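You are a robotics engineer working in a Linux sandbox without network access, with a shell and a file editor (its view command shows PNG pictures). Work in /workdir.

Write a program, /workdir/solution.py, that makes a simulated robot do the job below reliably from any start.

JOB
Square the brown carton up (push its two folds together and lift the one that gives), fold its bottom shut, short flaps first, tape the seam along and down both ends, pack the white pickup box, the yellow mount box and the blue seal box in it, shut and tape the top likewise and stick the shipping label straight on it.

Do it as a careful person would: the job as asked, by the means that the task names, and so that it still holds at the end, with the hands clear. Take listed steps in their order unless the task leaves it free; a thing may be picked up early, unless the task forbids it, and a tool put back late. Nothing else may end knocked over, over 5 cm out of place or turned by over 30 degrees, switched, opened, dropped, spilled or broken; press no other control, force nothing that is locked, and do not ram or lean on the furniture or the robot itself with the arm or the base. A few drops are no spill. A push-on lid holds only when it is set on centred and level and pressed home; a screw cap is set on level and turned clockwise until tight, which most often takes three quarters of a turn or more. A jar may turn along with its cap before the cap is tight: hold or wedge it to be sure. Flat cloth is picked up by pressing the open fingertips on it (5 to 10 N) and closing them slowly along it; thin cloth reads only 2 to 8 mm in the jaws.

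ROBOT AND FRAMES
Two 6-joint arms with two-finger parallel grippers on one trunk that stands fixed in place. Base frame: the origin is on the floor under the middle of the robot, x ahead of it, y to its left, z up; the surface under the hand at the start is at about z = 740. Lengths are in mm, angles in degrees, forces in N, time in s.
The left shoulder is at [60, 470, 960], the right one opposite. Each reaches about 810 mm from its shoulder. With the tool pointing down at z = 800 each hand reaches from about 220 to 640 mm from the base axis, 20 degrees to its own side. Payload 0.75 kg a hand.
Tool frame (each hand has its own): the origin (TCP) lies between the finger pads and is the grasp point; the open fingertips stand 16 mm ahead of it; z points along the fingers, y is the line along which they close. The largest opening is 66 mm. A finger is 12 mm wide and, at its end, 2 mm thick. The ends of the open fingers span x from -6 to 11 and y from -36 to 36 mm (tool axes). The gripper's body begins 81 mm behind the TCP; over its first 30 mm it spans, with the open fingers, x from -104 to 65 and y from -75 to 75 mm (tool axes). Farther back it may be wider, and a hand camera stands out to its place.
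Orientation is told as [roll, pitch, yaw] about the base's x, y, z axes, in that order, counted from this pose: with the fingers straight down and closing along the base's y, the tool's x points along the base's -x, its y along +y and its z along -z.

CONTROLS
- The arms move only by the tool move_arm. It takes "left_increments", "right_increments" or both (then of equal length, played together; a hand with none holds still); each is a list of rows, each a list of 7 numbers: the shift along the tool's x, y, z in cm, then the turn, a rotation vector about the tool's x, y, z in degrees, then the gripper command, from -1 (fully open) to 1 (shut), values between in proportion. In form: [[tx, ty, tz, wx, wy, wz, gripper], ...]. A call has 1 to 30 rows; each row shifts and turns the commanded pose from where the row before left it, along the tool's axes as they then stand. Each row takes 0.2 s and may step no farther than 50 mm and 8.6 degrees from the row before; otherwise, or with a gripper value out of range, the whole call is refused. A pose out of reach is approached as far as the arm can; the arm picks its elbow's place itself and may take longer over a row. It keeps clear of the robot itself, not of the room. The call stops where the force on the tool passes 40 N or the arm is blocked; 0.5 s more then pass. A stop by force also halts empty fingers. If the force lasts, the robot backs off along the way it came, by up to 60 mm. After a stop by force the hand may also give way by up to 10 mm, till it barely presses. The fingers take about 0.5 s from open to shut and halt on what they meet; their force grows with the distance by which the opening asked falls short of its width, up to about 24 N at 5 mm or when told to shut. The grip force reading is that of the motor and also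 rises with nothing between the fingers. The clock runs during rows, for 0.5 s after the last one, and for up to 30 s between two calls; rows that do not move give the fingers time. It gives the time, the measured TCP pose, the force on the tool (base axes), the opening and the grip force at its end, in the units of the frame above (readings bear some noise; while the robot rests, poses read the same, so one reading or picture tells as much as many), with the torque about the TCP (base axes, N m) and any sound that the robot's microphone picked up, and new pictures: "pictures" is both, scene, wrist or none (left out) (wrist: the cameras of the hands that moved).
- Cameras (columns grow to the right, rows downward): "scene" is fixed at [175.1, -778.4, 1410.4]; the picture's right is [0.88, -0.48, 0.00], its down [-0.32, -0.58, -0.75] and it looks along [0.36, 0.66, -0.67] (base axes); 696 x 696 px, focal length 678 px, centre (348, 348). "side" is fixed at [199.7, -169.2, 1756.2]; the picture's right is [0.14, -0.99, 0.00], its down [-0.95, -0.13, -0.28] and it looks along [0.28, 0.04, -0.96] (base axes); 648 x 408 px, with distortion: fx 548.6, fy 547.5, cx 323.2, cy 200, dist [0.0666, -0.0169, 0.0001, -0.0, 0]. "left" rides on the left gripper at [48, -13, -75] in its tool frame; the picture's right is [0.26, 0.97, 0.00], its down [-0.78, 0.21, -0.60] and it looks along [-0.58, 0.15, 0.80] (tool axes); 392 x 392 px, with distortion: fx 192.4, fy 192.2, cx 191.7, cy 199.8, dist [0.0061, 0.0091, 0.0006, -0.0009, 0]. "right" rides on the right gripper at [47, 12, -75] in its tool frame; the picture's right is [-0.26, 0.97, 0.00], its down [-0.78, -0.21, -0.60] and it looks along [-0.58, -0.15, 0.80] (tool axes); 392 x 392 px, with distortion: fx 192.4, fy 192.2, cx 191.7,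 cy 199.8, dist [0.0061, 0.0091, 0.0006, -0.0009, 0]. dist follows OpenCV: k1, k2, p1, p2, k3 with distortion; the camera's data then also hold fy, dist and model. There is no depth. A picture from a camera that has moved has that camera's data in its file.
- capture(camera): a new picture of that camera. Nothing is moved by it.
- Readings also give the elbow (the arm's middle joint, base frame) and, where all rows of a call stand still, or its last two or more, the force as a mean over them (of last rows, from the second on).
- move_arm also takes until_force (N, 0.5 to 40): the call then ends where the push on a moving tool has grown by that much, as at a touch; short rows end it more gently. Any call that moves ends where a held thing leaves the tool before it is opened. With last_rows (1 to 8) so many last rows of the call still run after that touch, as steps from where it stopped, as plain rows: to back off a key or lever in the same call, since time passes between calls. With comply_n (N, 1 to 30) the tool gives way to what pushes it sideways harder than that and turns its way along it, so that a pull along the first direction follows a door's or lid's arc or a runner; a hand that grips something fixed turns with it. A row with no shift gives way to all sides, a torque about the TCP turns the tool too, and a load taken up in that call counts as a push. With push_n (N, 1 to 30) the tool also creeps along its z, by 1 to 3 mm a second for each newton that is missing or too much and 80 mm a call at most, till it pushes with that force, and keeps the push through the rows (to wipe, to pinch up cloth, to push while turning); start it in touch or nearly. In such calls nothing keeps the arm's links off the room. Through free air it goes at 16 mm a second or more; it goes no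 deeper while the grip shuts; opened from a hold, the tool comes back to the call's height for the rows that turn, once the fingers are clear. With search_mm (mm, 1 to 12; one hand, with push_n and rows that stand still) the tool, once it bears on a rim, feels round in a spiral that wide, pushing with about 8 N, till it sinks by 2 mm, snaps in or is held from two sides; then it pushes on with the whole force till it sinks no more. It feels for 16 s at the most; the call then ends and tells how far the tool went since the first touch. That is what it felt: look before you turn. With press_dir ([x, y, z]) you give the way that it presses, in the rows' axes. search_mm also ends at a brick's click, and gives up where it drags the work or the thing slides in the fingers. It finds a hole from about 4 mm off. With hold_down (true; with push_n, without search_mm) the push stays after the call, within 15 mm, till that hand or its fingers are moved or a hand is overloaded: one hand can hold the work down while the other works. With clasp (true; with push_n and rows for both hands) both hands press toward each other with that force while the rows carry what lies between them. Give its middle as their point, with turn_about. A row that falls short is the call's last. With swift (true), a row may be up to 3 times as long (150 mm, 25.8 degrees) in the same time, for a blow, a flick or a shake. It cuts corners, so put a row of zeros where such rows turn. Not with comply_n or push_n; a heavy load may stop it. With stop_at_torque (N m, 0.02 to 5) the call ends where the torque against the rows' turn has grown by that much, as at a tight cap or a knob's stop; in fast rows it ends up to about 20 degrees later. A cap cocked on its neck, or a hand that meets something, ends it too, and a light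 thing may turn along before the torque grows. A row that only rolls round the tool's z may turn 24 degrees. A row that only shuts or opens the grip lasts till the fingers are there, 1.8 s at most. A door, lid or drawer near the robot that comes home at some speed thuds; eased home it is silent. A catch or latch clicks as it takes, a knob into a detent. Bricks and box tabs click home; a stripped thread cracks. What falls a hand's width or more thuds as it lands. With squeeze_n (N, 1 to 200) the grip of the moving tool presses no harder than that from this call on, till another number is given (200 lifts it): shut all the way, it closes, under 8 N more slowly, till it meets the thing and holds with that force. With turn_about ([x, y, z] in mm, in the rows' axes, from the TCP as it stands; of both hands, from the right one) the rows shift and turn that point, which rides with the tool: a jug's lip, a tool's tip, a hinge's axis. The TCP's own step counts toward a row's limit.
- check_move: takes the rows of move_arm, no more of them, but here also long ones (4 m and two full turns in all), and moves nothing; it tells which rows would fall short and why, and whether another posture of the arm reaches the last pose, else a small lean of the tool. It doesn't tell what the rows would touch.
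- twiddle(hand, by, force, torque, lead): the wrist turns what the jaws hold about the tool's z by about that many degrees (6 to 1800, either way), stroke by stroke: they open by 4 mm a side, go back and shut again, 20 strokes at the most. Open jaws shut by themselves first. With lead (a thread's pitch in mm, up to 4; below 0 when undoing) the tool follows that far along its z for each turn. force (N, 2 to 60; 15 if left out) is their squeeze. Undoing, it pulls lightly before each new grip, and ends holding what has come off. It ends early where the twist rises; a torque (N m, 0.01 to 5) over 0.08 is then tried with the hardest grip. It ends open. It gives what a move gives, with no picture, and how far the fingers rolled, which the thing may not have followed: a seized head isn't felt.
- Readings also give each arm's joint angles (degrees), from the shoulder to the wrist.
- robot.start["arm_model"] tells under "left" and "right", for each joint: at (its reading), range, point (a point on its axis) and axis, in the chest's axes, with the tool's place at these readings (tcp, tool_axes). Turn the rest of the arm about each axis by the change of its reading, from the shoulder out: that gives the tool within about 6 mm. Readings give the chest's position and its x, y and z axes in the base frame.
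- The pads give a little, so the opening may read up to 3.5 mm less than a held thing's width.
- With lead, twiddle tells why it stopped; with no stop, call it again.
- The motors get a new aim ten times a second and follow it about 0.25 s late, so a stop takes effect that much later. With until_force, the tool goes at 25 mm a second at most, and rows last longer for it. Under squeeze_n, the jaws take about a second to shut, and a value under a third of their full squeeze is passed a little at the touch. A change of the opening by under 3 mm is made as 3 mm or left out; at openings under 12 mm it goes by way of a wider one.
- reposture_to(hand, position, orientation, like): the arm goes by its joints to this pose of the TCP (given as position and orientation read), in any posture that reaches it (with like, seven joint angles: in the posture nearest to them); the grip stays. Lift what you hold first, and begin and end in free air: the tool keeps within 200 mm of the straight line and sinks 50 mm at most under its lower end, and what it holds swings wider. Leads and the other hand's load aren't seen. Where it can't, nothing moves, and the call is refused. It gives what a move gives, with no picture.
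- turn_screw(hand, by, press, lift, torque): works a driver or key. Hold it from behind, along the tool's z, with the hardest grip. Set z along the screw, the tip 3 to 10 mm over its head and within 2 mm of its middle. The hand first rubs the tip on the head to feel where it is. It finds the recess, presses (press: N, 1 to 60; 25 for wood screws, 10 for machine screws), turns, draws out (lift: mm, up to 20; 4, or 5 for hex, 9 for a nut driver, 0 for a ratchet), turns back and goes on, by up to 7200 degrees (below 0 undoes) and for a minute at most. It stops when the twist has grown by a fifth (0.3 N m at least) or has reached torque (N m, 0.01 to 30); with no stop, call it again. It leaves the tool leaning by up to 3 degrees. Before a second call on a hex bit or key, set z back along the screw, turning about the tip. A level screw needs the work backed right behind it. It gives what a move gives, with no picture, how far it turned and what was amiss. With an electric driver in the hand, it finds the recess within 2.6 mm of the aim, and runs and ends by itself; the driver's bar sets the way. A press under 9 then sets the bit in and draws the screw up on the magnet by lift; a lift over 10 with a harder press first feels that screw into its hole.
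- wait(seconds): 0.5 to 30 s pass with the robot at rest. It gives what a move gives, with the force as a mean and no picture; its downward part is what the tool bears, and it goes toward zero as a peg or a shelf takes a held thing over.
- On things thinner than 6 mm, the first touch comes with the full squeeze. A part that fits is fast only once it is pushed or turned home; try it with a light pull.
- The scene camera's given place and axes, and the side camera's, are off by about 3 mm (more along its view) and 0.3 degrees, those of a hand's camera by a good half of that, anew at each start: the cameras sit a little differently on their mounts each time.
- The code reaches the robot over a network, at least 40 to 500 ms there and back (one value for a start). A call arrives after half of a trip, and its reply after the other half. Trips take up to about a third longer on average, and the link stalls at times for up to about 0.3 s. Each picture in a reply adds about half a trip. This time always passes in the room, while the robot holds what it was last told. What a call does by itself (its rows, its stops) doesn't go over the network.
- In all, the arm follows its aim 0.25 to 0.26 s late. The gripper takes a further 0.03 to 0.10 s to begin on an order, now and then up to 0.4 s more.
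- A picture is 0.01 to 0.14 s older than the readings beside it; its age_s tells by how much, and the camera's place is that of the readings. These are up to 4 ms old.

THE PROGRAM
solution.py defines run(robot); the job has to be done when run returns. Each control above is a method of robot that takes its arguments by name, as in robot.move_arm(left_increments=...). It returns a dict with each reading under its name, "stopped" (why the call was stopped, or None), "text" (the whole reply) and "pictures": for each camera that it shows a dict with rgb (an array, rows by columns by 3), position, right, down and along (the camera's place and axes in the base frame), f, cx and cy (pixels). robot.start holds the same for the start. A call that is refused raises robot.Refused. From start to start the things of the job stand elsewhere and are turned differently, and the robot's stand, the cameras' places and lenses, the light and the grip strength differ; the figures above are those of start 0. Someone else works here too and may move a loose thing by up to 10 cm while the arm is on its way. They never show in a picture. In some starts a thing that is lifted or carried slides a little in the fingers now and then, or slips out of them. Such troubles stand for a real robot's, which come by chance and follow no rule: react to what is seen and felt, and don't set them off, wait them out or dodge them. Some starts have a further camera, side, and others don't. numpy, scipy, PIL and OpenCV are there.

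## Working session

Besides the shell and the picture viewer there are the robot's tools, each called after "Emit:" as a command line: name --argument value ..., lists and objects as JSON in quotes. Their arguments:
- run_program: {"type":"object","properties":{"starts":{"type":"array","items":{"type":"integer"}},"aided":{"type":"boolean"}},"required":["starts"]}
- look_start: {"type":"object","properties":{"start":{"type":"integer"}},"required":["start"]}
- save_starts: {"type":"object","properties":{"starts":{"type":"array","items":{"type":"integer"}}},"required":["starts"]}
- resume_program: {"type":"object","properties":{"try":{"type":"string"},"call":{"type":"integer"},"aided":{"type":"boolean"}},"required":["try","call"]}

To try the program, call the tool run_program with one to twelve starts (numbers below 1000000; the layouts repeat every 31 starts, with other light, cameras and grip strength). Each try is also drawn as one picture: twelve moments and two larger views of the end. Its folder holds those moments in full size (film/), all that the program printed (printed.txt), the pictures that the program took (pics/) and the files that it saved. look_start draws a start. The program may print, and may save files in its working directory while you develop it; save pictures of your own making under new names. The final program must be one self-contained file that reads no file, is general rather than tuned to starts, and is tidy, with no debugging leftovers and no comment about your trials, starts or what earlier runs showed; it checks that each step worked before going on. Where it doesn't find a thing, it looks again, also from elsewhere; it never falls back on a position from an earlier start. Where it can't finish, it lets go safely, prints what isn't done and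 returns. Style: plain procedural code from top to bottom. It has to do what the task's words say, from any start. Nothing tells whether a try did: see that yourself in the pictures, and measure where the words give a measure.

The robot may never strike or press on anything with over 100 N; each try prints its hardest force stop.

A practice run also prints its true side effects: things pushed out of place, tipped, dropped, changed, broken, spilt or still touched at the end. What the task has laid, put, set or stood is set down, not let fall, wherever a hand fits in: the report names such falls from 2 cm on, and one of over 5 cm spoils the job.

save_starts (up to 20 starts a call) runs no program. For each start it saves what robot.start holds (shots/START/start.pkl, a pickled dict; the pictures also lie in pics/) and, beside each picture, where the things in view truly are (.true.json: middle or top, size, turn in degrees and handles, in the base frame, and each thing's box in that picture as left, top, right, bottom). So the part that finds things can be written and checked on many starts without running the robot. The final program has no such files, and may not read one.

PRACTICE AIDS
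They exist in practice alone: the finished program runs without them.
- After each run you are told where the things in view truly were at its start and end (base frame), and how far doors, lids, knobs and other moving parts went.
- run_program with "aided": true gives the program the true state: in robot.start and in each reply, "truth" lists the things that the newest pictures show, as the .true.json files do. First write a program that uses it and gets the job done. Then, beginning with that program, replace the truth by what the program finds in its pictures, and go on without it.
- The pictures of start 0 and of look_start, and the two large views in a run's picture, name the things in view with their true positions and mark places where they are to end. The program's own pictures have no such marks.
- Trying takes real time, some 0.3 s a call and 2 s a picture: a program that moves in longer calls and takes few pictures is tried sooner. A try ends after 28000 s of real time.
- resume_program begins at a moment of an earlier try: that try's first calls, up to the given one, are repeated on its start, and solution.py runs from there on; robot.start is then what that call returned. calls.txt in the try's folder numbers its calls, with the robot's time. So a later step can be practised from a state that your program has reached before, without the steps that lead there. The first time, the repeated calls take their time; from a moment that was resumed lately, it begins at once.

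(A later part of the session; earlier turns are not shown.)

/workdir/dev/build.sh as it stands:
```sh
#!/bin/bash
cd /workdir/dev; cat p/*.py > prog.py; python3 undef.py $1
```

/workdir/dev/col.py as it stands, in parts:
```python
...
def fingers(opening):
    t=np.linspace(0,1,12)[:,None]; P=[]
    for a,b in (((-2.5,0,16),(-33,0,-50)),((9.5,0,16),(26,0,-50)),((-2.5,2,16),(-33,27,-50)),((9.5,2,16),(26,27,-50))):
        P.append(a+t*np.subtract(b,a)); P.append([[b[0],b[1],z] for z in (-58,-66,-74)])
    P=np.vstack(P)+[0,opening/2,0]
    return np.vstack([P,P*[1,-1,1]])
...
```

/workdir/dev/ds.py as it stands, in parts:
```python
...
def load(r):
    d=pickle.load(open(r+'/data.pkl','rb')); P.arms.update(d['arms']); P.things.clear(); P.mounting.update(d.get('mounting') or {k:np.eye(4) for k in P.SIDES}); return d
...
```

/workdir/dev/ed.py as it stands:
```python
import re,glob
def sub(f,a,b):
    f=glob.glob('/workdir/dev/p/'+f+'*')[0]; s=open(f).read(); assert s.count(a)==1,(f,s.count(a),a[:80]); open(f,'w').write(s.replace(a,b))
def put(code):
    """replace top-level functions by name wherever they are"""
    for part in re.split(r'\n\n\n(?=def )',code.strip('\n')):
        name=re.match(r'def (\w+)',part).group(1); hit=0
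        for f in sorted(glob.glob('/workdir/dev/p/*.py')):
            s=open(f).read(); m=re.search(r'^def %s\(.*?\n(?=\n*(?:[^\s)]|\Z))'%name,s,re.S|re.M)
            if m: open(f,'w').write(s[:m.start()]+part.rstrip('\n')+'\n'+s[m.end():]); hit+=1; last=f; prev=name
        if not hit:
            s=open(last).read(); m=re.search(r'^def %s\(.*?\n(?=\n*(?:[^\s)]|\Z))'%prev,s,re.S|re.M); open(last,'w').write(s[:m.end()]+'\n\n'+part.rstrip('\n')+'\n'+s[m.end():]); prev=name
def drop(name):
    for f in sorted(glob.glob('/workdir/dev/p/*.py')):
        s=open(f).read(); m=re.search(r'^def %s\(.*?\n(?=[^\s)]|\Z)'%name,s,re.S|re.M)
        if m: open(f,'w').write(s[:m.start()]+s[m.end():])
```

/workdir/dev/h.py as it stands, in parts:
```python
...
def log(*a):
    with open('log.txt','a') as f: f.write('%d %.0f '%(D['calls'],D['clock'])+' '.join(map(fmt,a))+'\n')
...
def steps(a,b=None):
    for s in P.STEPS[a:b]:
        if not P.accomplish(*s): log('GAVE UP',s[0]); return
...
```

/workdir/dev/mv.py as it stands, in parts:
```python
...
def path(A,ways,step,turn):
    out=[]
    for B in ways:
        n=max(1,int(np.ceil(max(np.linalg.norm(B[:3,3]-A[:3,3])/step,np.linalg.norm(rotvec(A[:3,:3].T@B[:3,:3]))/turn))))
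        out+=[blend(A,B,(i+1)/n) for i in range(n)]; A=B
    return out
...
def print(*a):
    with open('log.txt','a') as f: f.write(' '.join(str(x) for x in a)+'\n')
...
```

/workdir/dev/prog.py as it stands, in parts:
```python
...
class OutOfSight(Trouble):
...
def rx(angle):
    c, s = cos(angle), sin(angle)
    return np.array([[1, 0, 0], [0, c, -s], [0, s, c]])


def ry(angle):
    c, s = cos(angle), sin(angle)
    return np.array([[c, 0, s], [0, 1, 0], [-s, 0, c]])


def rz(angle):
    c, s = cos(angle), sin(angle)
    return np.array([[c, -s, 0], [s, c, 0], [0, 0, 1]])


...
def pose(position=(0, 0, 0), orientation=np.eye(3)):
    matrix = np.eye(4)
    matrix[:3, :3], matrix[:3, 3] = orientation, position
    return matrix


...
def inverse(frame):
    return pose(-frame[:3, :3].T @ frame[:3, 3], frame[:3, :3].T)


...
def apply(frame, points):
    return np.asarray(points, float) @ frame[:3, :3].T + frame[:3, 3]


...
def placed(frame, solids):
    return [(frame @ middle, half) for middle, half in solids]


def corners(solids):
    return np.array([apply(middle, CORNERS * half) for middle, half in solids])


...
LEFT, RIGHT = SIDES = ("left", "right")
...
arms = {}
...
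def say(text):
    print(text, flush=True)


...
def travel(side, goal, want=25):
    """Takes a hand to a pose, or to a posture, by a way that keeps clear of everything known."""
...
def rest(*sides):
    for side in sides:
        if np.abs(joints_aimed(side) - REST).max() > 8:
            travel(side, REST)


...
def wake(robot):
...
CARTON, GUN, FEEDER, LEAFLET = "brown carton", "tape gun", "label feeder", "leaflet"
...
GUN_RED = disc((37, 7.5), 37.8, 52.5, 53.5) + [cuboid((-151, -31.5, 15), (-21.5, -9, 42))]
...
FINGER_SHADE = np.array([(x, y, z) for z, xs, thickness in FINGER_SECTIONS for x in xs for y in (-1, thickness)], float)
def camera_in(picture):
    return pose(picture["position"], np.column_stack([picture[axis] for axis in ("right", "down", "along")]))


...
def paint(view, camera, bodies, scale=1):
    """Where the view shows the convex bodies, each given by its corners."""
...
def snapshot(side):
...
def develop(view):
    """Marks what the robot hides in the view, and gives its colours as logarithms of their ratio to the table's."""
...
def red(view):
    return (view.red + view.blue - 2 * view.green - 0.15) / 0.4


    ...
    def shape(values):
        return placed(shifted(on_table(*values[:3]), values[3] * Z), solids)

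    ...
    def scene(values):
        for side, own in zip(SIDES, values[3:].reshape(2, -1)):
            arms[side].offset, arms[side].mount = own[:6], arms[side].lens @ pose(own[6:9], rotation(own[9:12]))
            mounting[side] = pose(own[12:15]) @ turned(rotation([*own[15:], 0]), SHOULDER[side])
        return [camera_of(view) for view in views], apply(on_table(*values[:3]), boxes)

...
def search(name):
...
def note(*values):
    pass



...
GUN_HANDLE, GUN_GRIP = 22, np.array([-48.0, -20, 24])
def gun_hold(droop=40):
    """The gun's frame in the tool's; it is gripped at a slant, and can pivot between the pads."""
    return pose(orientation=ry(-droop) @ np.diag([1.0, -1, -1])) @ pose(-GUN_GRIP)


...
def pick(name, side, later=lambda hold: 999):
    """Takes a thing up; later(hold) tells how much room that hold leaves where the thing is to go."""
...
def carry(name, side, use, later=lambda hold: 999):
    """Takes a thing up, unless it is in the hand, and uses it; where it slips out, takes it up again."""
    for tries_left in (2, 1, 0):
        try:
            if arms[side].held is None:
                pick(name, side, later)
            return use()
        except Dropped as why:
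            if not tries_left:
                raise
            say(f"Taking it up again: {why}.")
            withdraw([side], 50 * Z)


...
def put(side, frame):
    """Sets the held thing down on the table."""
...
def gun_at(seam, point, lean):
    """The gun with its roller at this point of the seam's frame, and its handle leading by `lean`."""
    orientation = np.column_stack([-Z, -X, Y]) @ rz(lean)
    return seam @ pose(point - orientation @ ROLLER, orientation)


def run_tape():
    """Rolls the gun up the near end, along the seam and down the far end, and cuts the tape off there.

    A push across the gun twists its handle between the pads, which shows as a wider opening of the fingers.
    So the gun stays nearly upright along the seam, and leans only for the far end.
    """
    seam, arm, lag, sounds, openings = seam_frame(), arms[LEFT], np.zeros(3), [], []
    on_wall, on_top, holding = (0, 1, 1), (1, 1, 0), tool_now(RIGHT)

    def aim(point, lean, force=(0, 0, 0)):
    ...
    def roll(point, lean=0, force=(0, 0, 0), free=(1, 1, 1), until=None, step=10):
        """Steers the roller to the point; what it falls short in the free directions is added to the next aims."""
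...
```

```bash
cd /workdir/dev; grep -n "GUN\b" prog.py | head -30 | cut -c1-200; grep -n "^GUN_SHAPE" -A10 prog.py; grep -n "^def project" -A16 prog.py; grep -n "^def snapshot" -A28 prog.py; grep -n "^def camera_of" -A6 prog.py; grep -n "^def wake" -A26 prog.py; ls ../runs/110_start274/pics; cat ../runs/110_start274/pics/*left.json
```

```text
348:        if arm.held == GUN:
685:CARTON, GUN, FEEDER, LEAFLET = "brown carton", "tape gun", "label feeder", "leaflet"
694:    GUN: [*disc((37, 7.5), 55, 0, 58, 4), cuboid((-153, -31, 14), (-22, -9, 44)), cuboid((-45, -40, 0), (125, 0, 4)),
951:         GUN: (red, 48, gun_stencil, [GUN_RED], range(-180, 180, 4)),
984:        guess, merit = best_place(evidence, points, stencil, 175 if name == GUN else 80, yaws)
1128:    for name in (FEEDER, GUN):
1156:    distance = 190 if name == GUN else 120
1191:    if name == GUN:
1239:    frame = things[GUN].frame
1260:    width = GUN_HANDLE if name == GUN else BOXES[name][1]
1264:        opening = clear_handle(side) if name == GUN else OPEN
1271:        go({side: shifted(tool, (45 if name == GUN else 32) * Z)}, step=15)
1286:                if grip([side], width, 200 if name == GUN else 10):
1289:                    if name == GUN and world.home_of_gun is None:
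1329:    go({side: shifted(tool, (60 if arm.held == GUN else 20) * Z)}, step=15)
1340:    zones = zones if name == GUN else zones + handle_zones()
1343:    turns = range(-45, 46, 15) if name == GUN else (0, 45, 90, 135)
1358:    return LEFT if name == GUN else side_of(things[name].frame[:2, 3] + (0, 100))
1362:    return [name for name in (GUN, *BOXES) if gap_of(name, zones) < 0]
1965:    carry(GUN, LEFT, approach)
2069:        carry(GUN, LEFT, lambda: put(LEFT, stand))
2320:    movable, choice, least = [GUN, *BOXES], [], max(edge + 100, 405)
2343:    gun, home = things[GUN], world.home_of_gun
2353:        carry(GUN, LEFT, lambda: put(LEFT, home))
2379:            arm.hold = gun_hold() if arm.held == GUN else arm.hold
715:def project(view, camera, points):
716-    """Column and row of the points in the view's picture, and their depth."""
717-    local = (points - camera[:3, 3]) @ camera[:3, :3]
718-    return local[..., :2] / np.maximum(local[..., 2:], 1) * view.focal + view.centre, local[..., 2]
719-
720-
721-def paint(view, camera, bodies, scale=1):
722-    """Where the view shows the convex bodies, each given by its corners."""
723-    image = np.zeros(np.multiply(view.rgb.shape[:2], scale), np.uint8)
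724-    for body in bodies:
725-        pixels, depth = project(view, camera, body)
726-        if (depth > 6).sum() > 2:
727-            pixels = np.clip((pixels[depth > 6] + 0.5) * scale - 0.5, -3000, 3000)
728-            cv2.fillConvexPoly(image, cv2.convexHull(np.round(pixels * 8).astype(np.int32)), 1, shift=3)
729-    return image
730-
731-
736:def snapshot(side):
737-    picture = ask("capture", camera=side)["pictures"][side]
738-    arm, other = arms[side], OTHER[side]
739-    read = joints_for(side, mounting[side] @ camera_in(picture) @ inverse(arm.lens), arm.read)
740-    view = SimpleNamespace(side=side, read=arm.read.copy() if read is None else read,
741-                           focal=np.array([picture["f"], picture.get("fy", picture["f"])]),
742-                           centre=np.array([picture["cx"], picture["cy"]]) - 0.5)
743-    matrix = np.vstack([np.column_stack([np.diag(view.focal), view.centre]), Z])
744-    distortion = np.asarray(picture.get("dist", np.zeros(5)), float)
745-    view.rgb = cv2.undistort(np.ascontiguousarray(picture["rgb"]), matrix, distortion)
746-    view.opening, view.other = arm.opening, (arms[other].read.copy(), arms[other].opening)
747-    return develop(view)
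748-
749-
750-def develop(view):
751-    """Marks what the robot hides in the view, and gives its colours as logarithms of their ratio to the table's."""
752-    other = OTHER[view.side]
753-    tool, points, _ = chain(other, view.other[0] + arms[other].offset)
754-    limbs = [point + 28 * CORNERS for link in (1, 2) for point in np.linspace(points[link], points[link + 1], 8)]
755-    stand = corners([cuboid((60, y, 790), (170, y + 100, 825)) for y in range(-600, 600, 100)])
756-    hidden = paint(view, camera_of(view), [apply(tool, hand_points(view.other[1])), *limbs, *stand])
757-    finger = FINGER_SHADE + Y * view.opening / 2
758-    hidden |= paint(view, arms[view.side].lens, [finger, finger * (1, -1, 1)])
759-    view.hidden = cv2.dilate(hidden | (view.rgb.max(2) == 0).astype(np.uint8), np.ones((9, 9), np.uint8))
760-    view.hidden[:3] = view.hidden[-3:] = view.hidden[:, :3] = view.hidden[:, -3:] = 1
761-    view.colour = gaussian_filter(view.rgb.astype(np.float32), (0.6, 0.6, 0))
762-    bluish = (brown(view) < -0.6) & (view.hidden == 0)
763-    table = np.median(view.colour[bluish], axis=0) if bluish.sum() > 1500 else np.array([105, 135, 175])
764-    view.red, view.green, view.blue = np.moveaxis(np.log((view.colour + 20) / (table + 20)).astype(np.float32), 2, 0)
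711:def camera_of(view):
712-    return tool_pose(view.side, view.read + arms[view.side].offset) @ arms[view.side].mount
713-
714-
715-def project(view, camera, points):
716-    """Column and row of the points in the view's picture, and their depth."""
717-    local = (points - camera[:3, 3]) @ camera[:3, :3]
594:def wake(robot):
595-    vars(world).update(robot=robot, packed=[], packing=None, doubtful=[], flaws=[], home_of_gun=None,
596-                       label="on its feeder")
597-    things.clear()
598-    for side in SIDES:
599-        mounting[side] = np.eye(4)
600-        arms[side] = SimpleNamespace(offset=np.zeros(6), held=None, load=None, jaws=OPEN, least=-1)
601-    take_readings(robot.start)
602-    stand_still(SIDES)
603-    for side, arm in arms.items():
604-        arm.lens = arm.mount = inverse(tool_now(side)) @ camera_in(robot.start["pictures"][side])
605-
606-
607-# ---------------------------------------------------------------- the things' shapes
608-
609-# The carton's own frame: x along the front wall, y towards the far end, z towards the back wall.
610-LONG, SHORT, FLAP, CARD = 220.0, 150.0, 75.0, 3.5
611-HINGE = {"front": 50.5, "right": 47.0, "back": 50.5, "left": 47.0}  # of a wall's flaps, from the wall's middle
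612-OPEN_END, FAR_END = -1, 1  # the end that is being worked on, and the other one
613-FLAT = 2.0
614-
615-
616-def carton_shape(skew=90.0, flaps=None):
617-    """Walls and flaps, from the angle between the walls and the angle of each bent flap, keyed by wall and end."""
618-    across = SHORT * np.array([cos(skew), 0, sin(skew)])
619-    corner = -(across + LONG * X) / 2
620-    walls = {"front": (pose(corner), LONG), "right": (pose(corner + LONG * X, ry(-skew)), SHORT),
850_scene.json
850_scene.png
851_left.json
851_left.png
852_right.json
852_right.png
{"position": [202.6, -49.5, 992.1], "right": [0.5993, 0.7482, -0.2848], "down": [0.2124, 0.1945, 0.9577], "along": [0.7719, -0.6344, -0.0424], "f": 192.4, "cx": 191.7, "cy": 199.8, "fy": 192.2, "dist": [0.0061, 0.0091, 0.0006, -0.0009, 0], "model": "radial", "age_s": 0.102}
```

```bash
cd /workdir/dev; grep -n "^def develop" -A26 prog.py; grep -n "^LOOKS" -B32 -A12 prog.py | cut -c1-150; grep -n "^SHAPES" -B3 -A14 prog.py; grep -n "^def free_hands" -A62 prog.py
```

```text
750:def develop(view):
751-    """Marks what the robot hides in the view, and gives its colours as logarithms of their ratio to the table's."""
752-    other = OTHER[view.side]
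753-    tool, points, _ = chain(other, view.other[0] + arms[other].offset)
754-    limbs = [point + 28 * CORNERS for link in (1, 2) for point in np.linspace(points[link], points[link + 1], 8)]
755-    stand = corners([cuboid((60, y, 790), (170, y + 100, 825)) for y in range(-600, 600, 100)])
756-    hidden = paint(view, camera_of(view), [apply(tool, hand_points(view.other[1])), *limbs, *stand])
757-    finger = FINGER_SHADE + Y * view.opening / 2
758-    hidden |= paint(view, arms[view.side].lens, [finger, finger * (1, -1, 1)])
759-    view.hidden = cv2.dilate(hidden | (view.rgb.max(2) == 0).astype(np.uint8), np.ones((9, 9), np.uint8))
760-    view.hidden[:3] = view.hidden[-3:] = view.hidden[:, :3] = view.hidden[:, -3:] = 1
761-    view.colour = gaussian_filter(view.rgb.astype(np.float32), (0.6, 0.6, 0))
762-    bluish = (brown(view) < -0.6) & (view.hidden == 0)
763-    table = np.median(view.colour[bluish], axis=0) if bluish.sum() > 1500 else np.array([105, 135, 175])
764-    view.red, view.green, view.blue = np.moveaxis(np.log((view.colour + 20) / (table + 20)).astype(np.float32), 2, 0)
765-    return view
766-
767-
768-def brown(view):
769-    red, green, blue = np.moveaxis(view.colour, 2, 0)
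770-    return (red - blue) / (red + green + blue + 150) / 0.12
771-
772-
773-def unprinted(score):
774-    return cv2.morphologyEx(score, cv2.MORPH_CLOSE, cv2.getStructuringElement(cv2.MORPH_ELLIPSE, (5, 5)))
775-
776-
918-
919-def oblong(length, width, rim):
920-    def stencil(x, y):
921-        out = np.maximum(np.abs(x) - length / 2, np.abs(y) - width / 2)
922-        return out < 0, (out >= 0) & (out < rim)
923-    return stencil
924-
925-
926-# ---------------------------------------------------------------- finding the things
927-
928-WORKSPACE = (130, -720), (800, 640)
929-UNSEEN = [cuboid((0, -900, 700), (900, 900, 830)), cuboid((590, -900, 700), (900, 900, 1010))]
930-
931-
932-def gun_stencil(x, y):
933-    out = np.minimum(np.hypot(x - 37, y - 7.5) - 38, np.maximum(np.abs(x + 86) - 65, np.abs(y + 20) - 12))
934-    return out < 0, (out >= 0) & (out < 14)
935-
936-
937-def leaflet_stencil(x, y):
938-    inside = (np.abs(x - 30) < 30) & (np.abs(y) < 210)
939-    return inside, (np.abs(x - 15) < 45) & (np.abs(y) < 240) & ~inside
940-
941-
942-def box_look(name, tint):
943-    """The sides of a box may lie in deep shadow, so that only its top has the tint."""
944-    length, width, height = BOXES[name]
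945-    top = cuboid((-length / 2, -width / 2, height - 0.5), (length / 2, width / 2, height))
946-    return tint, height, oblong(length, width, 12), [[top], SHAPES[name]], range(-90, 90, 6)
947-
948-
949-# Of each thing: its tint, the height and the stencil of that tint from above, the tinted shapes and its turns.
950:LOOKS = {FEEDER: (white, 75, oblong(114, 76, 14), [[LABEL]], range(-90, 90, 5)),
951-         GUN: (red, 48, gun_stencil, [GUN_RED], range(-180, 180, 4)),
952-         **{name: box_look(name, tint) for name, tint in zip(BOXES, (white, yellow, blue))}}
953-
954-
955-def footprint(frame, solids):
956-    return cv2.convexHull(corners(placed(frame, solids)).reshape(-1, 3)[:, :2].astype(np.float32))[:, 0]
957-
958-
959-def blot(evidence, points, but=()):
960-    """The evidence without the cells on which known things stand."""
961-    evidence, cell = evidence.copy(), points[1, 0, 0] - points[0, 0, 0]
962-    for name, thing in things.items():
690-GUN_RED = disc((37, 7.5), 37.8, 52.5, 53.5) + [cuboid((-151, -31.5, 15), (-21.5, -9, 42))]
691-GUN_WEIGHT, GUN_MIDDLE = 4.2, np.array([25, -5, 29])
692-ROLLER, ROLLER_RADIUS = np.array([141.5, -50.5, 29]), 12.0
693:SHAPES = {
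694-    GUN: [*disc((37, 7.5), 55, 0, 58, 4), cuboid((-153, -31, 14), (-22, -9, 44)), cuboid((-45, -40, 0), (125, 0, 4)),
695-          cuboid((90, -45, 0), (135, -20, 56)), *disc(ROLLER[:2], ROLLER_RADIUS, 0, 56, 2)],
696-    FEEDER: [cuboid((-33, -60, 0), (85, 60, 75)), cuboid((-57, -38, 0), (57, 38, 75))],
697-    LEAFLET: [cuboid((0, -212, 0), (110, 212, 325), pose(orientation=ry(35))), cuboid((0, -212, 0), (195, 212, 20))],
698-    **{name: standing(size) for name, size in BOXES.items()}}
699-
700-
701-# ---------------------------------------------------------------- seeing
702-
703-FINGER_SECTIONS = (17, (-7, 11), 4), (-20, (-21, 20), 20), (-50, (-34, 31), 28), (-62, (-30, 30), 28)
704-FINGER_SHADE = np.array([(x, y, z) for z, xs, thickness in FINGER_SECTIONS for x in xs for y in (-1, thickness)], float)
705-
706-
707-def camera_in(picture):
2362:def free_hands():
2363-    """Takes the push off both hands, lets go of card, backs them off and puts back what they hold."""
2364-    if CARTON in things:
2365-        world.doubtful = [solid for state in things[CARTON].others for solid in solids_of(state)]
2366-    for side, arm in arms.items():
2367-        with suppress(Trouble):
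2368-            move({side: tool_now(side)}, step=10)
2369-            if arm.held is None and arm.opening > arm.jaws + 1.5:
2370-                jaws([side], arm.opening + 30)
2371-    for side, arm in arms.items():
2372-        for shift in (40 * (Z if arm.held else -tool_aimed(side)[:3, 2]), 60 * Z, 60 * Z, 60 * Z):
2373-            if clearance(side, [joints_now(side)], obstacles()) < (80 if arm.held else 25):
2374-                with suppress(Trouble):
2375-                    withdraw([side], shift)
2376-    for side in sorted(SIDES, key=lambda side: arms[side].held is not None):
2377-        arm = arms[side]
2378-        if arm.held:
2379-            arm.hold = gun_hold() if arm.held == GUN else arm.hold
2380-            put(side, arm.origin)
2381-        rest(side)
2382-
2383-
2384-def accomplish(what, step):
2385-    """Does a step; where it goes wrong, frees the hands, sees what has become of the carton and goes on from there."""
2386-    for attempt in range(4):
2387-        try:
2388-            if attempt:
2389-                free_hands()
2390-                if CARTON in things:
2391-                    measure_carton(in_doubt=True)
2392-            step()
2393-            return True
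2394-        except (Trouble, ValueError, cv2.error) as why:
2395-            say(f"Could not {what}: {why}.")
2396-    return False
2397-
2398-
2399-def run(robot):
2400-    wake(robot)
2401-    for number, (what, step) in enumerate(STEPS):
2402-        if not accomplish(what, step):
2403-            with suppress(Trouble):
2404-                free_hands()
2405-            say("Not done: " + ", ".join(what for what, _ in STEPS[number:]) + ".")
2406-            break
2407-    else:
2408-        say("The carton is packed, taped and labelled.")
2409-    for flaw in world.flaws:
2410-        say(f"Not as it should be: {flaw}.")
```

```bash
cd /workdir/dev; cat > /tmp/fit.py <<'E'
import sys; sys.path.insert(0,'/workdir/dev')
import prog as P, numpy as np, cv2, json
from scipy.optimize import minimize
np.set_printoptions(suppress=True,precision=1)
im=cv2.imread('/workdir/runs/110_start274/m_left.png')[...,::-1].copy()
j=json.load(open('/workdir/runs/110_start274/pics/851_left.json'))
from scipy.spatial.transform import Rotation as Rot
T=P.pose([270.7,-105.8,983.4],Rot.from_euler('xyz',[-7.9,-52.3,-41.4],degrees=True).as_matrix()@P.DOWN)
lens=P.inverse(T)@P.camera_in(j); print(lens[:3,3])
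v=P.SimpleNamespace(rgb=im,focal=np.array([192.4,192.2]),centre=np.array([191.2,199.3]))
f=im.astype(float); red=((f[...,0]>1.5*f[...,1])&(f[...,0]>1.5*f[...,2])&(f[...,1]<f[...,2]+25)&(f[...,0]>90)).astype(np.float32)
def hold(p): return P.pose((0,p[3],0),P.rx(p[4])@P.rz(p[5]))@P.gun_hold(p[2])@P.pose((p[0],0,p[1]))
def mask(p): return cv2.resize(P.paint(v,lens,P.corners(P.placed(hold(p),P.GUN_RED)),2).astype(np.float32),(392,392),interpolation=cv2.INTER_AREA)
cost=lambda p:np.abs(mask(p)-red).sum()
best=min((minimize(cost,np.array([a,b,39,0,0,0.]),method='Nelder-Mead',options=dict(initial_simplex=np.array([a,b,39,0,0,0.])+np.vstack([np.zeros(6),4*np.eye(6)]),maxfev=900)) for a in(0,10) for b in(0,-10)),key=lambda r:r.fun)
print('shift of gun along its x, z; droop; ...',best.x,best.fun,'nominal',cost([0,0,39,0,0,0]),red.sum())
print('TCP in gun frame',P.inverse(hold(best.x))[:3,3],'tip',P.apply(P.inverse(hold(best.x)),P.TIP),'nominal tip',P.apply(P.inverse(P.gun_hold(39)),P.TIP))
out=[]
for p in([0,0,39,0,0,0],best.x):
    o=cv2.resize(im[...,::-1],(588,588)); m=cv2.resize(mask(p),(588,588))>.5
    cv2.drawContours(o,cv2.findContours(m.astype(np.uint8),cv2.RETR_LIST,cv2.CHAIN_APPROX_NONE)[0],-1,(0,255,0),1); out.append(o)
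cv2.imwrite('/tmp/a.png',np.hstack(out))
E
python3 /tmp/fit.py
```

```text
[ 47.1 -13.1 -74.1]
shift of gun along its x, z; droop; ... [ -2.6 -33.1  29.4  -2.7   0.1   0.5] 3080.5 nominal 20383.75 16768.0
TCP in gun frame [-45.4 -22.7  57.1] tip [-34.5 -22.7  44.9] nominal tip [-35.2 -20.   13.8]
```

View /tmp/a.png

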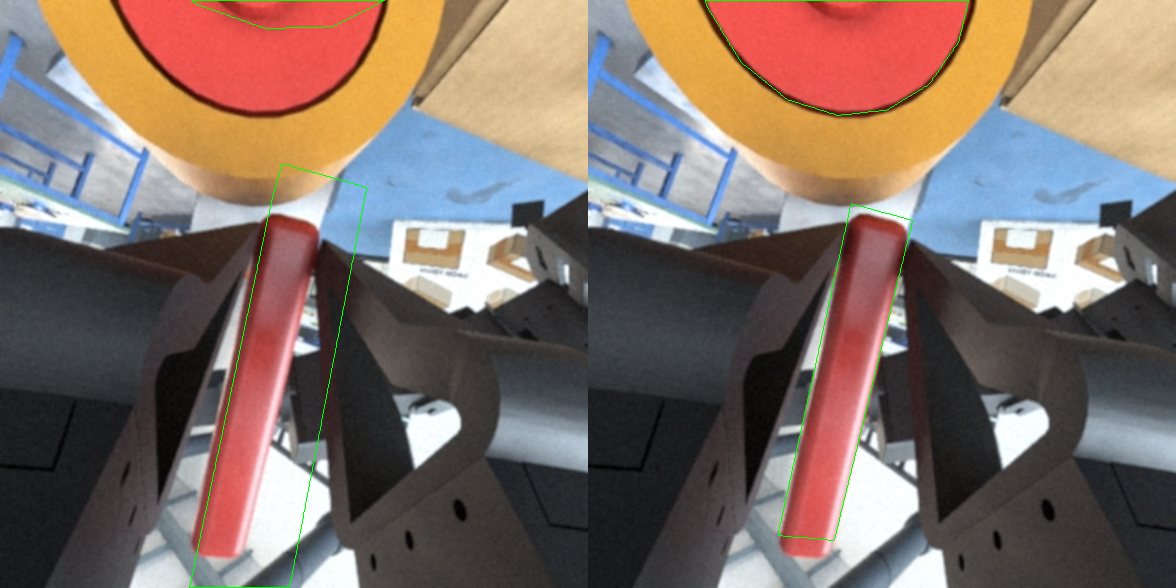

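```bash
cd /workdir/dev; grep -n "^def red" -A6 prog.py; python3 - <<'E'
import glob,cv2,numpy as np,re
out=[]
for d in sorted(glob.glob('/workdir/runs/0[3-8]*')):
    for f in glob.glob(d+'/pics/*left.png')+glob.glob(d+'/*left*.jpg')+glob.glob(d+'/*left*.png'):
        n=re.search(r'pics/(\d+)',f)
        if n and int(n[1])<20 and len(glob.glob(d+'/pics/*'))>60: continue
        im=cv2.imread(f,cv2.IMREAD_REDUCED_COLOR_4)
        if im is None or im.shape[0]!=98: continue
        b,g,r=im[45:90,30:58].astype(float).transpose(2,0,1); red=(r>1.5*g)&(r>1.5*b)&(r>70)
        dark=(im[50:85,5:28].max(2)<110).mean()+(im[50:85,62:90].max(2)<110).mean()
        if red.mean()>.25 and dark>1.6: out.append(f)
print(len(out),out[-40:])
E
```

```text
792:def red(view):
793-    return (view.red + view.blue - 2 * view.green - 0.15) / 0.4
794-
795-
796-def tabletop(view):
797-    return np.minimum((0.22 - np.abs(view.red - view.blue)) / 0.08, (view.green + 0.6) / 0.1)
798-
0 []
```

```bash
cd /workdir/dev; cat > /tmp/e.py <<'E'
from ed import *
put('''
def gun_hold(droop=40, slid=0):
    """The gun's frame in the tool's; it is gripped at a slant, and can pivot between the pads."""
    return pose(orientation=ry(-droop) @ np.diag([1.0, -1, -1])) @ pose(-GUN_GRIP - slid * Z)
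''')
s=open('p/7_tape.py').read()
s=s.replace('''def run_tape():
''','''def gun_slid():
    """How far the gun has slid out between the fingers, by where the hand's camera shows its red parts."""
    view, lens = snapshot(LEFT), arms[LEFT].lens
    finger = FINGER_SHADE + Y * (view.opening / 2 + 1)
    seen, tinted = paint(view, lens, [finger, finger * (1, -1, 1)]) == 0, red(view) > 0.5

    def likeness(hold):
        shape = paint(view, lens, corners(placed(gun_hold(*hold), GUN_RED))) > 0
        return (shape & tinted & seen).sum() / ((shape | tinted) & seen).sum()

    hold = max(product(range(20, 69, 2), range(-3, 40, 3)), key=likeness)
    note("hold", *hold, likeness(hold))
    return hold[1] if likeness(hold) > 0.6 else 0


def run_tape():
''')
s=s.replace('''    carry(GUN, LEFT, approach)
''','''    for tries_left in (2, 1, 0):
        carry(GUN, LEFT, approach)
        slid = gun_slid()
        if slid < 22 or not tries_left:
            break
        say("Taking it up again: the tape gun has slid in the fingers.")
        for point in ((-160, 0, 40), (-60, 135, 40), (10, 195, 20)):
            roll(point, step=15)
        arm.hold = gun_hold(slid=slid)
        put(LEFT, arm.origin)
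''')
open('p/7_tape.py','w').write(s)
E
PYTHONPATH=. python3 /tmp/e.py; ./build.sh x
cat > ../solution.py <<'E'
import sys; sys.path.insert(0,'/workdir/dev')
from h import *
@guard
def run(robot):
    P.wake(robot); steps(0,1); L=P.LEFT; arm=P.arms[L]; P.rest('right')
    grip=P.grip
    def g(*a,**k):
        r=grip(*a,**k); log('gripped'); P.gun_slid(); return r
    P.grip=g
    holds=P.holds_for
    for shallow in (0,24,0):
        P.holds_for=lambda name: [P.gun_hold(slid=shallow)] if name==P.GUN else holds(name)
        P.pick(P.GUN,L); log('lifted',shallow); P.gun_slid()
        seam=P.pose((390,20,841),P.rz(45)); arm.hold=P.gun_hold(39)
        P.travel(L,P.gun_at(seam,np.array([-100,60,30.]),6)@P.inverse(arm.hold)); log('upright'); s=P.gun_slid()
        arm.hold=P.gun_hold(slid=s if s>=22 else 0); P.put(L,arm.origin); log('put')
    scene('end')
E
cat > /tmp/t1.py <<'E'
import sys; sys.path.insert(0,'/workdir/dev')
import prog as P, numpy as np, cv2, json, time
im=cv2.imread('/workdir/runs/110_start274/m_left.png')[...,::-1].copy()
j=json.load(open('/workdir/runs/110_start274/pics/851_left.json'))
from scipy.spatial.transform import Rotation as Rot
T=P.pose([270.7,-105.8,983.4],Rot.from_euler('xyz',[-7.9,-52.3,-41.4],degrees=True).as_matrix()@P.DOWN)
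lens=P.inverse(T)@P.camera_in(j)
for s in P.SIDES: P.arms[s]=P.SimpleNamespace(lens=lens,mount=lens,offset=np.zeros(6),read=P.REST)
v=P.SimpleNamespace(side='left',read=P.REST,rgb=im,focal=np.array([192.4,192.2]),centre=np.array([191.2,199.3]),opening=21.7,other=(P.REST,66))
P.snapshot=lambda s:P.develop(v); P.note=print; t=time.time(); print(P.gun_slid(),time.time()-t)
finger = P.FINGER_SHADE + P.Y * (21.7/ 2 + 1); m=P.paint(v,lens,[finger,finger*(1,-1,1)])
o=im[...,::-1].copy(); cv2.drawContours(o,cv2.findContours(m,cv2.RETR_LIST,cv2.CHAIN_APPROX_NONE)[0],-1,(0,255,0),1)
cv2.imwrite('/tmp/a.png',np.hstack([o,np.repeat((P.red(v)>.5)[...,None],3,2).astype(np.uint8)*255]))
E
python3 /tmp/t1.py
```

```text
unused ['box_look', 'run', 'standing']
long []
hold 30 39 0.8264077904796467
39 0.3695533275604248
```

View /tmp/a.png

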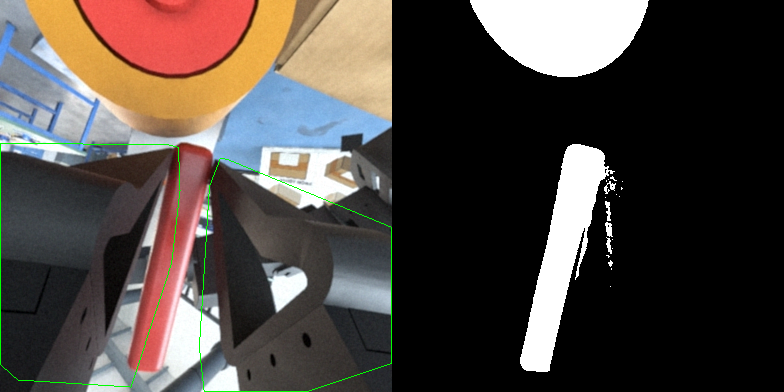

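```bash
cd /workdir; ls; wc -l solution.py bak/final_108.py dev/prog.py; cat solution.py | head -80
```

```text
bak
data
dev
pics
runs
shots
solution.py
start0
    17 solution.py
  2382 bak/final_108.py
  2434 dev/prog.py
  4833 total
import sys; sys.path.insert(0,'/workdir/dev')
from h import *
@guard
def run(robot):
    P.wake(robot); steps(0,1); L=P.LEFT; arm=P.arms[L]; P.rest('right')
    grip=P.grip
    def g(*a,**k):
        r=grip(*a,**k); log('gripped'); P.gun_slid(); return r
    P.grip=g
    holds=P.holds_for
    for shallow in (0,24,0):
        P.holds_for=lambda name: [P.gun_hold(slid=shallow)] if name==P.GUN else holds(name)
        P.pick(P.GUN,L); log('lifted',shallow); P.gun_slid()
        seam=P.pose((390,20,841),P.rz(45)); arm.hold=P.gun_hold(39)
        P.travel(L,P.gun_at(seam,np.array([-100,60,30.]),6)@P.inverse(arm.hold)); log('upright'); s=P.gun_slid()
        arm.hold=P.gun_hold(slid=s if s>=22 else 0); P.put(L,arm.origin); log('put')
    scene('end')
```

```bash
cd /workdir; cat dev/p/7_tape.py
```

```text
# ---------------------------------------------------------------- taping

END = LONG / 2 + CARD  # from the carton's middle to the outside of an end wall


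def gun_at(seam, point, lean):
    """The gun with its roller at this point of the seam's frame, and its handle leading by `lean`."""
    orientation = np.column_stack([-Z, -X, Y]) @ rz(lean)
    return seam @ pose(point - orientation @ ROLLER, orientation)


def gun_slid():
    """How far the gun has slid out between the fingers, by where the hand's camera shows its red parts."""
    view, lens = snapshot(LEFT), arms[LEFT].lens
    finger = FINGER_SHADE + Y * (view.opening / 2 + 1)
    seen, tinted = paint(view, lens, [finger, finger * (1, -1, 1)]) == 0, red(view) > 0.5

    def likeness(hold):
        shape = paint(view, lens, corners(placed(gun_hold(*hold), GUN_RED))) > 0
        return (shape & tinted & seen).sum() / ((shape | tinted) & seen).sum()

    hold = max(product(range(20, 69, 2), range(-3, 40, 3)), key=likeness)
    note("hold", *hold, likeness(hold))
    return hold[1] if likeness(hold) > 0.6 else 0


def run_tape():
    """Rolls the gun up the near end, along the seam and down the far end, and cuts the tape off there.

    A push across the gun twists its handle between the pads, which shows as a wider opening of the fingers.
    So the gun stays nearly upright along the seam, and leans only for the far end.
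    """
    seam, arm, lag, sounds, openings = seam_frame(), arms[LEFT], np.zeros(3), [], []
    on_wall, on_top, holding = (0, 1, 1), (1, 1, 0), tool_now(RIGHT)

    def aim(point, lean, force=(0, 0, 0)):
        tool = gun_at(seam, point + lag, lean) @ inverse(arm.hold)
        return pushing(LEFT, tool, seam[:3, :3] @ force, apply(arm.hold, ROLLER))

    def room_at(point, lean):
        joints = joints_for(LEFT, gun_at(seam, np.array(point), lean) @ inverse(arm.hold), joints_aimed(LEFT))
        return -99 if joints is None else min(4 * margin(joints), clearance(LEFT, [joints], obstacles([CARTON])))

    def roll(point, lean=0, force=(0, 0, 0), free=(1, 1, 1), until=None, step=10):
        """Steers the roller to the point; what it falls short in the free directions is added to the next aims."""
        for _ in range(5):
            sounds.append(move({LEFT: aim(point, lean, force)}, step=step, turn=4))
            openings.append(arm.opening)
            twist = 4.4 * (arm.opening - min(openings)) * np.sign(force[0]) * (free == on_wall)
            reached = apply(inverse(seam) @ tool_now(LEFT) @ arm.hold @ turned(rz(twist), GUN_GRIP), ROLLER)
            miss = (point - reached) * free
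            lag[:] = np.clip(lag + 0.7 * np.clip(miss, -15, 15), -25, 25)
            note("roller", point, reached, lag, sounds[-1])
            if until is None or until(*reached):
                break
        else:
            if norm(miss) > 10:
                raise Trouble("the roller does not follow the carton")
        return reached

    def approach():
        """The gun droops between the pads; pushing its roller against the front wall sets it to a known slant."""
        arm.hold, lag[:] = gun_hold(39), 0
        if not near({RIGHT: holding}, 15):
            raise Trouble("the right hand has left the flaps")
        travel(LEFT, aim((10, 195, 20), 0))
        roll((10, 190, -45), until=lambda x, y, z: abs(z + 45) < 5)
        roll((10, 109, -45), until=lambda x, y, z: y < 111, step=6)
        roll((0, 125, -40))
        roll((-60, 115, 40))
        roll((-160, 0, 40), 6, step=15)
        roll((-155, 0, -35), 6, step=15)
        roll((-145, 0, -52), 6, until=lambda x, y, z: abs(y) < 3 and abs(z + 52) < 7, step=15)

    for tries_left in (2, 1, 0):
        carry(GUN, LEFT, approach)
        slid = gun_slid()
        if slid < 22 or not tries_left:
            break
        say("Taking it up again: the tape gun has slid in the fingers.")
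        for point in ((-160, 0, 40), (-60, 135, 40), (10, 195, 20)):
            roll(point, step=15)
        arm.hold = gun_hold(slid=slid)
        put(LEFT, arm.origin)
    wall, unheard = roll((-END - ROLLER_RADIUS, 0, -52), 6, 4.5 * X, on_wall)[0], {-30, -8}
    for push in (5.5, 7, 8.5):
        for z, more in ((-30, 0), (-8, 0.8)):
            roll((wall, 0, z), 6, (push + more) * X, on_wall, lambda x, y, reached: reached > z - 7)
            unheard -= {z} if "rip" in sounds[-1] else set()
        if not unheard or push > 8:
            break
        roll((wall, 0, -52), 6, 4 * X, on_wall)
    roll((wall, 0, 16), 3, 1.5 * X, on_wall, lambda x, y, z: z > 12 or x > wall + 12, step=6)
    for ahead in wall + np.array([25, 35, 45]):
        lag[0] = 0
        roll((ahead, 0, 31), until=lambda x, y, z: x > ahead - 3 and z > 26, step=6)
        lag[2] = 0
        for _ in range(2):
            past, _, top = roll((ahead + 2, 0, 15.5), 0, X - 12 * Z, on_top)
        if past > wall + 19 and top > 8:
            break
        lag[0] = 0
        roll((wall - 8, 0, 31), step=6)
    else:
        raise Trouble("the roller does not get over the near edge")

    withdraw([RIGHT], 50 * Z)
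    withdraw([RIGHT], seam[:3, :3] @ (-90, -110, 30))
    for x, lean in ((-30, 6), (30, 12), (84, 16)):
        if roll((x, 0, top), lean, 2 * X - 12 * Z, (0.5, 0.5, 0))[2] < top - 15:
            raise Trouble("the roller has left the top")
    move({RIGHT: fork_at(seam, (-65, -10, 50), 20, 40)})
    go({RIGHT: fork_at(seam, (-65, -10, 20), 20, 40)})
    move({RIGHT: pushing(RIGHT, fork_at(seam, (-65, -10, CARD), 20, 40), -18 * Z)}, step=8)

    wall = END + ROLLER_RADIUS
    level = max(range(70, 88, 2), key=lambda lean: lean + 9 * min(room_at((wall, 0, -52), lean) - 12, 0))
    roll((92, 0, top), 30, -5 * Z, (0.5, 1, 0))
    roll((96, 0, top), 62, -4 * Z, (0.5, 1, 0))
    roll((wall - 8, 0, top), level - 8, X - 5 * Z, on_top, lambda x, y, z: x > wall - 12)
    for out in (3, 8, 12, 16):
        if roll((wall + out, 0, max(-12, 12 - 3 * out)), level, -Z, on_top, step=6)[2] < -3:
            break
    lag[0], since = 0, len(sounds)
    wall = roll((wall, 0, -12), level, -5 * X, on_wall, step=6)[0]
    for push in (6, 8):
        roll((wall, 0, -30), level, -push * X, on_wall)
        roll((wall, 0, -52), level, -(push + 1) * X, on_wall, lambda x, y, z: z < -48)
        if "rip" in "".join(sounds[since + 1:]) or push > 7:
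            break
        roll((wall, 0, -8), level, -push * X, on_wall, lambda x, y, z: z > -14)
    roll((wall + 12, 0, -50), 65, -X, on_wall)
    roll((wall + 40, 0, -45), 40, free=on_wall)
    roll((wall + 60, 0, top + 30), 35, step=20)
    withdraw([RIGHT], 70 * Z)
    arm.hold = gun_hold()


def seam_shows(view, end):
    """Whether the view shows the dark line of a bare seam just before this end."""
    across = apply(seam_frame(), [[(end * x, y, CARD) for x in (98, 102)] for y in range(-12, 13)])
    pixels = project(view, camera_of(view), across)[0]
    shade = sample(view.red, pixels)
    line = np.minimum(shade[:-8], shade[8:]) - shade[4:-4]
    note("line", end, line.max())
    return line.max() > 0.15 and not sample(view.hidden, pixels, 0, 1).any()


def tape_is_whole():
    """Looks at the seam from both ends and from above; on both sides of it, tape differs in colour from the card."""
    turn_to(ACROSS)
    seam = seam_frame()
    path = [((x, 0, CARD), Z) for x in range(-100, 101, 10)]
    path += [((end * END, 0, -z), end * X) for end in (-1, 1) for z in (12, 20, 28, 36)]
    points, normals = (np.array(part, float) for part in zip(*path))
    contrast, bare = np.full((2, len(points)), np.nan), False
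    for side in SIDES:
        end = -SIGN[side]
        for x, tilt in ((END, 50), (END / 3, 15)):
            view = look_at(side, apply(seam, end * x * X), tilt, bearing(-end * seam[:3, 0]), 170, 0)
            camera = camera_of(view)
            spots = points + np.multiply.outer([(-9, 9), (-44, 44)], Y)[:, :, None]
            pixels, sight = project(view, camera, apply(seam, spots))[0], apply(inverse(seam), camera[:3, 3]) - points
            seen = (sight * normals).sum(1) > 0.25 * np.linalg.norm(sight, axis=1)
            tape, card = np.stack([sample(colour, pixels) for colour in (view.red, view.green, view.blue)], -1)
            seen = seen & ~sample(view.hidden, pixels, 0, 1).any(0)
            contrast = np.fmax(contrast, np.where(seen, np.linalg.norm(tape - card, axis=2), np.nan))
            bare |= seam_shows(view, end)
        rest(side)
    note("tape", " ".join(f"{100 * value:.0f}" for value in np.fmin(*contrast)))
    return not bare and (contrast < 0.1).any(0).sum() < 2


def shut_and_tape():
    for _ in range(3):
        if not is_shut(OPEN_END):
            if things[CARTON].flaps.get(BACK, 0) < 26:
                fold_short_flaps()
                start_back_flap()
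            shut_long_flaps()
        elif tape_is_whole():
            return
        else:
            hold_shut_carton()
        run_tape()
        bend(dict.fromkeys(SHORT_FLAPS, 90.0))
        stand = arms[LEFT].origin
        carry(GUN, LEFT, lambda: put(LEFT, stand))
        measure_carton(in_doubt=True)
    if not is_shut(OPEN_END):
        raise Trouble("no tape holds the flaps")
    if not tape_is_whole():
        world.flaws.append(f"the tape on the {'top' if world.packed else 'bottom'} seems to have a gap")
```

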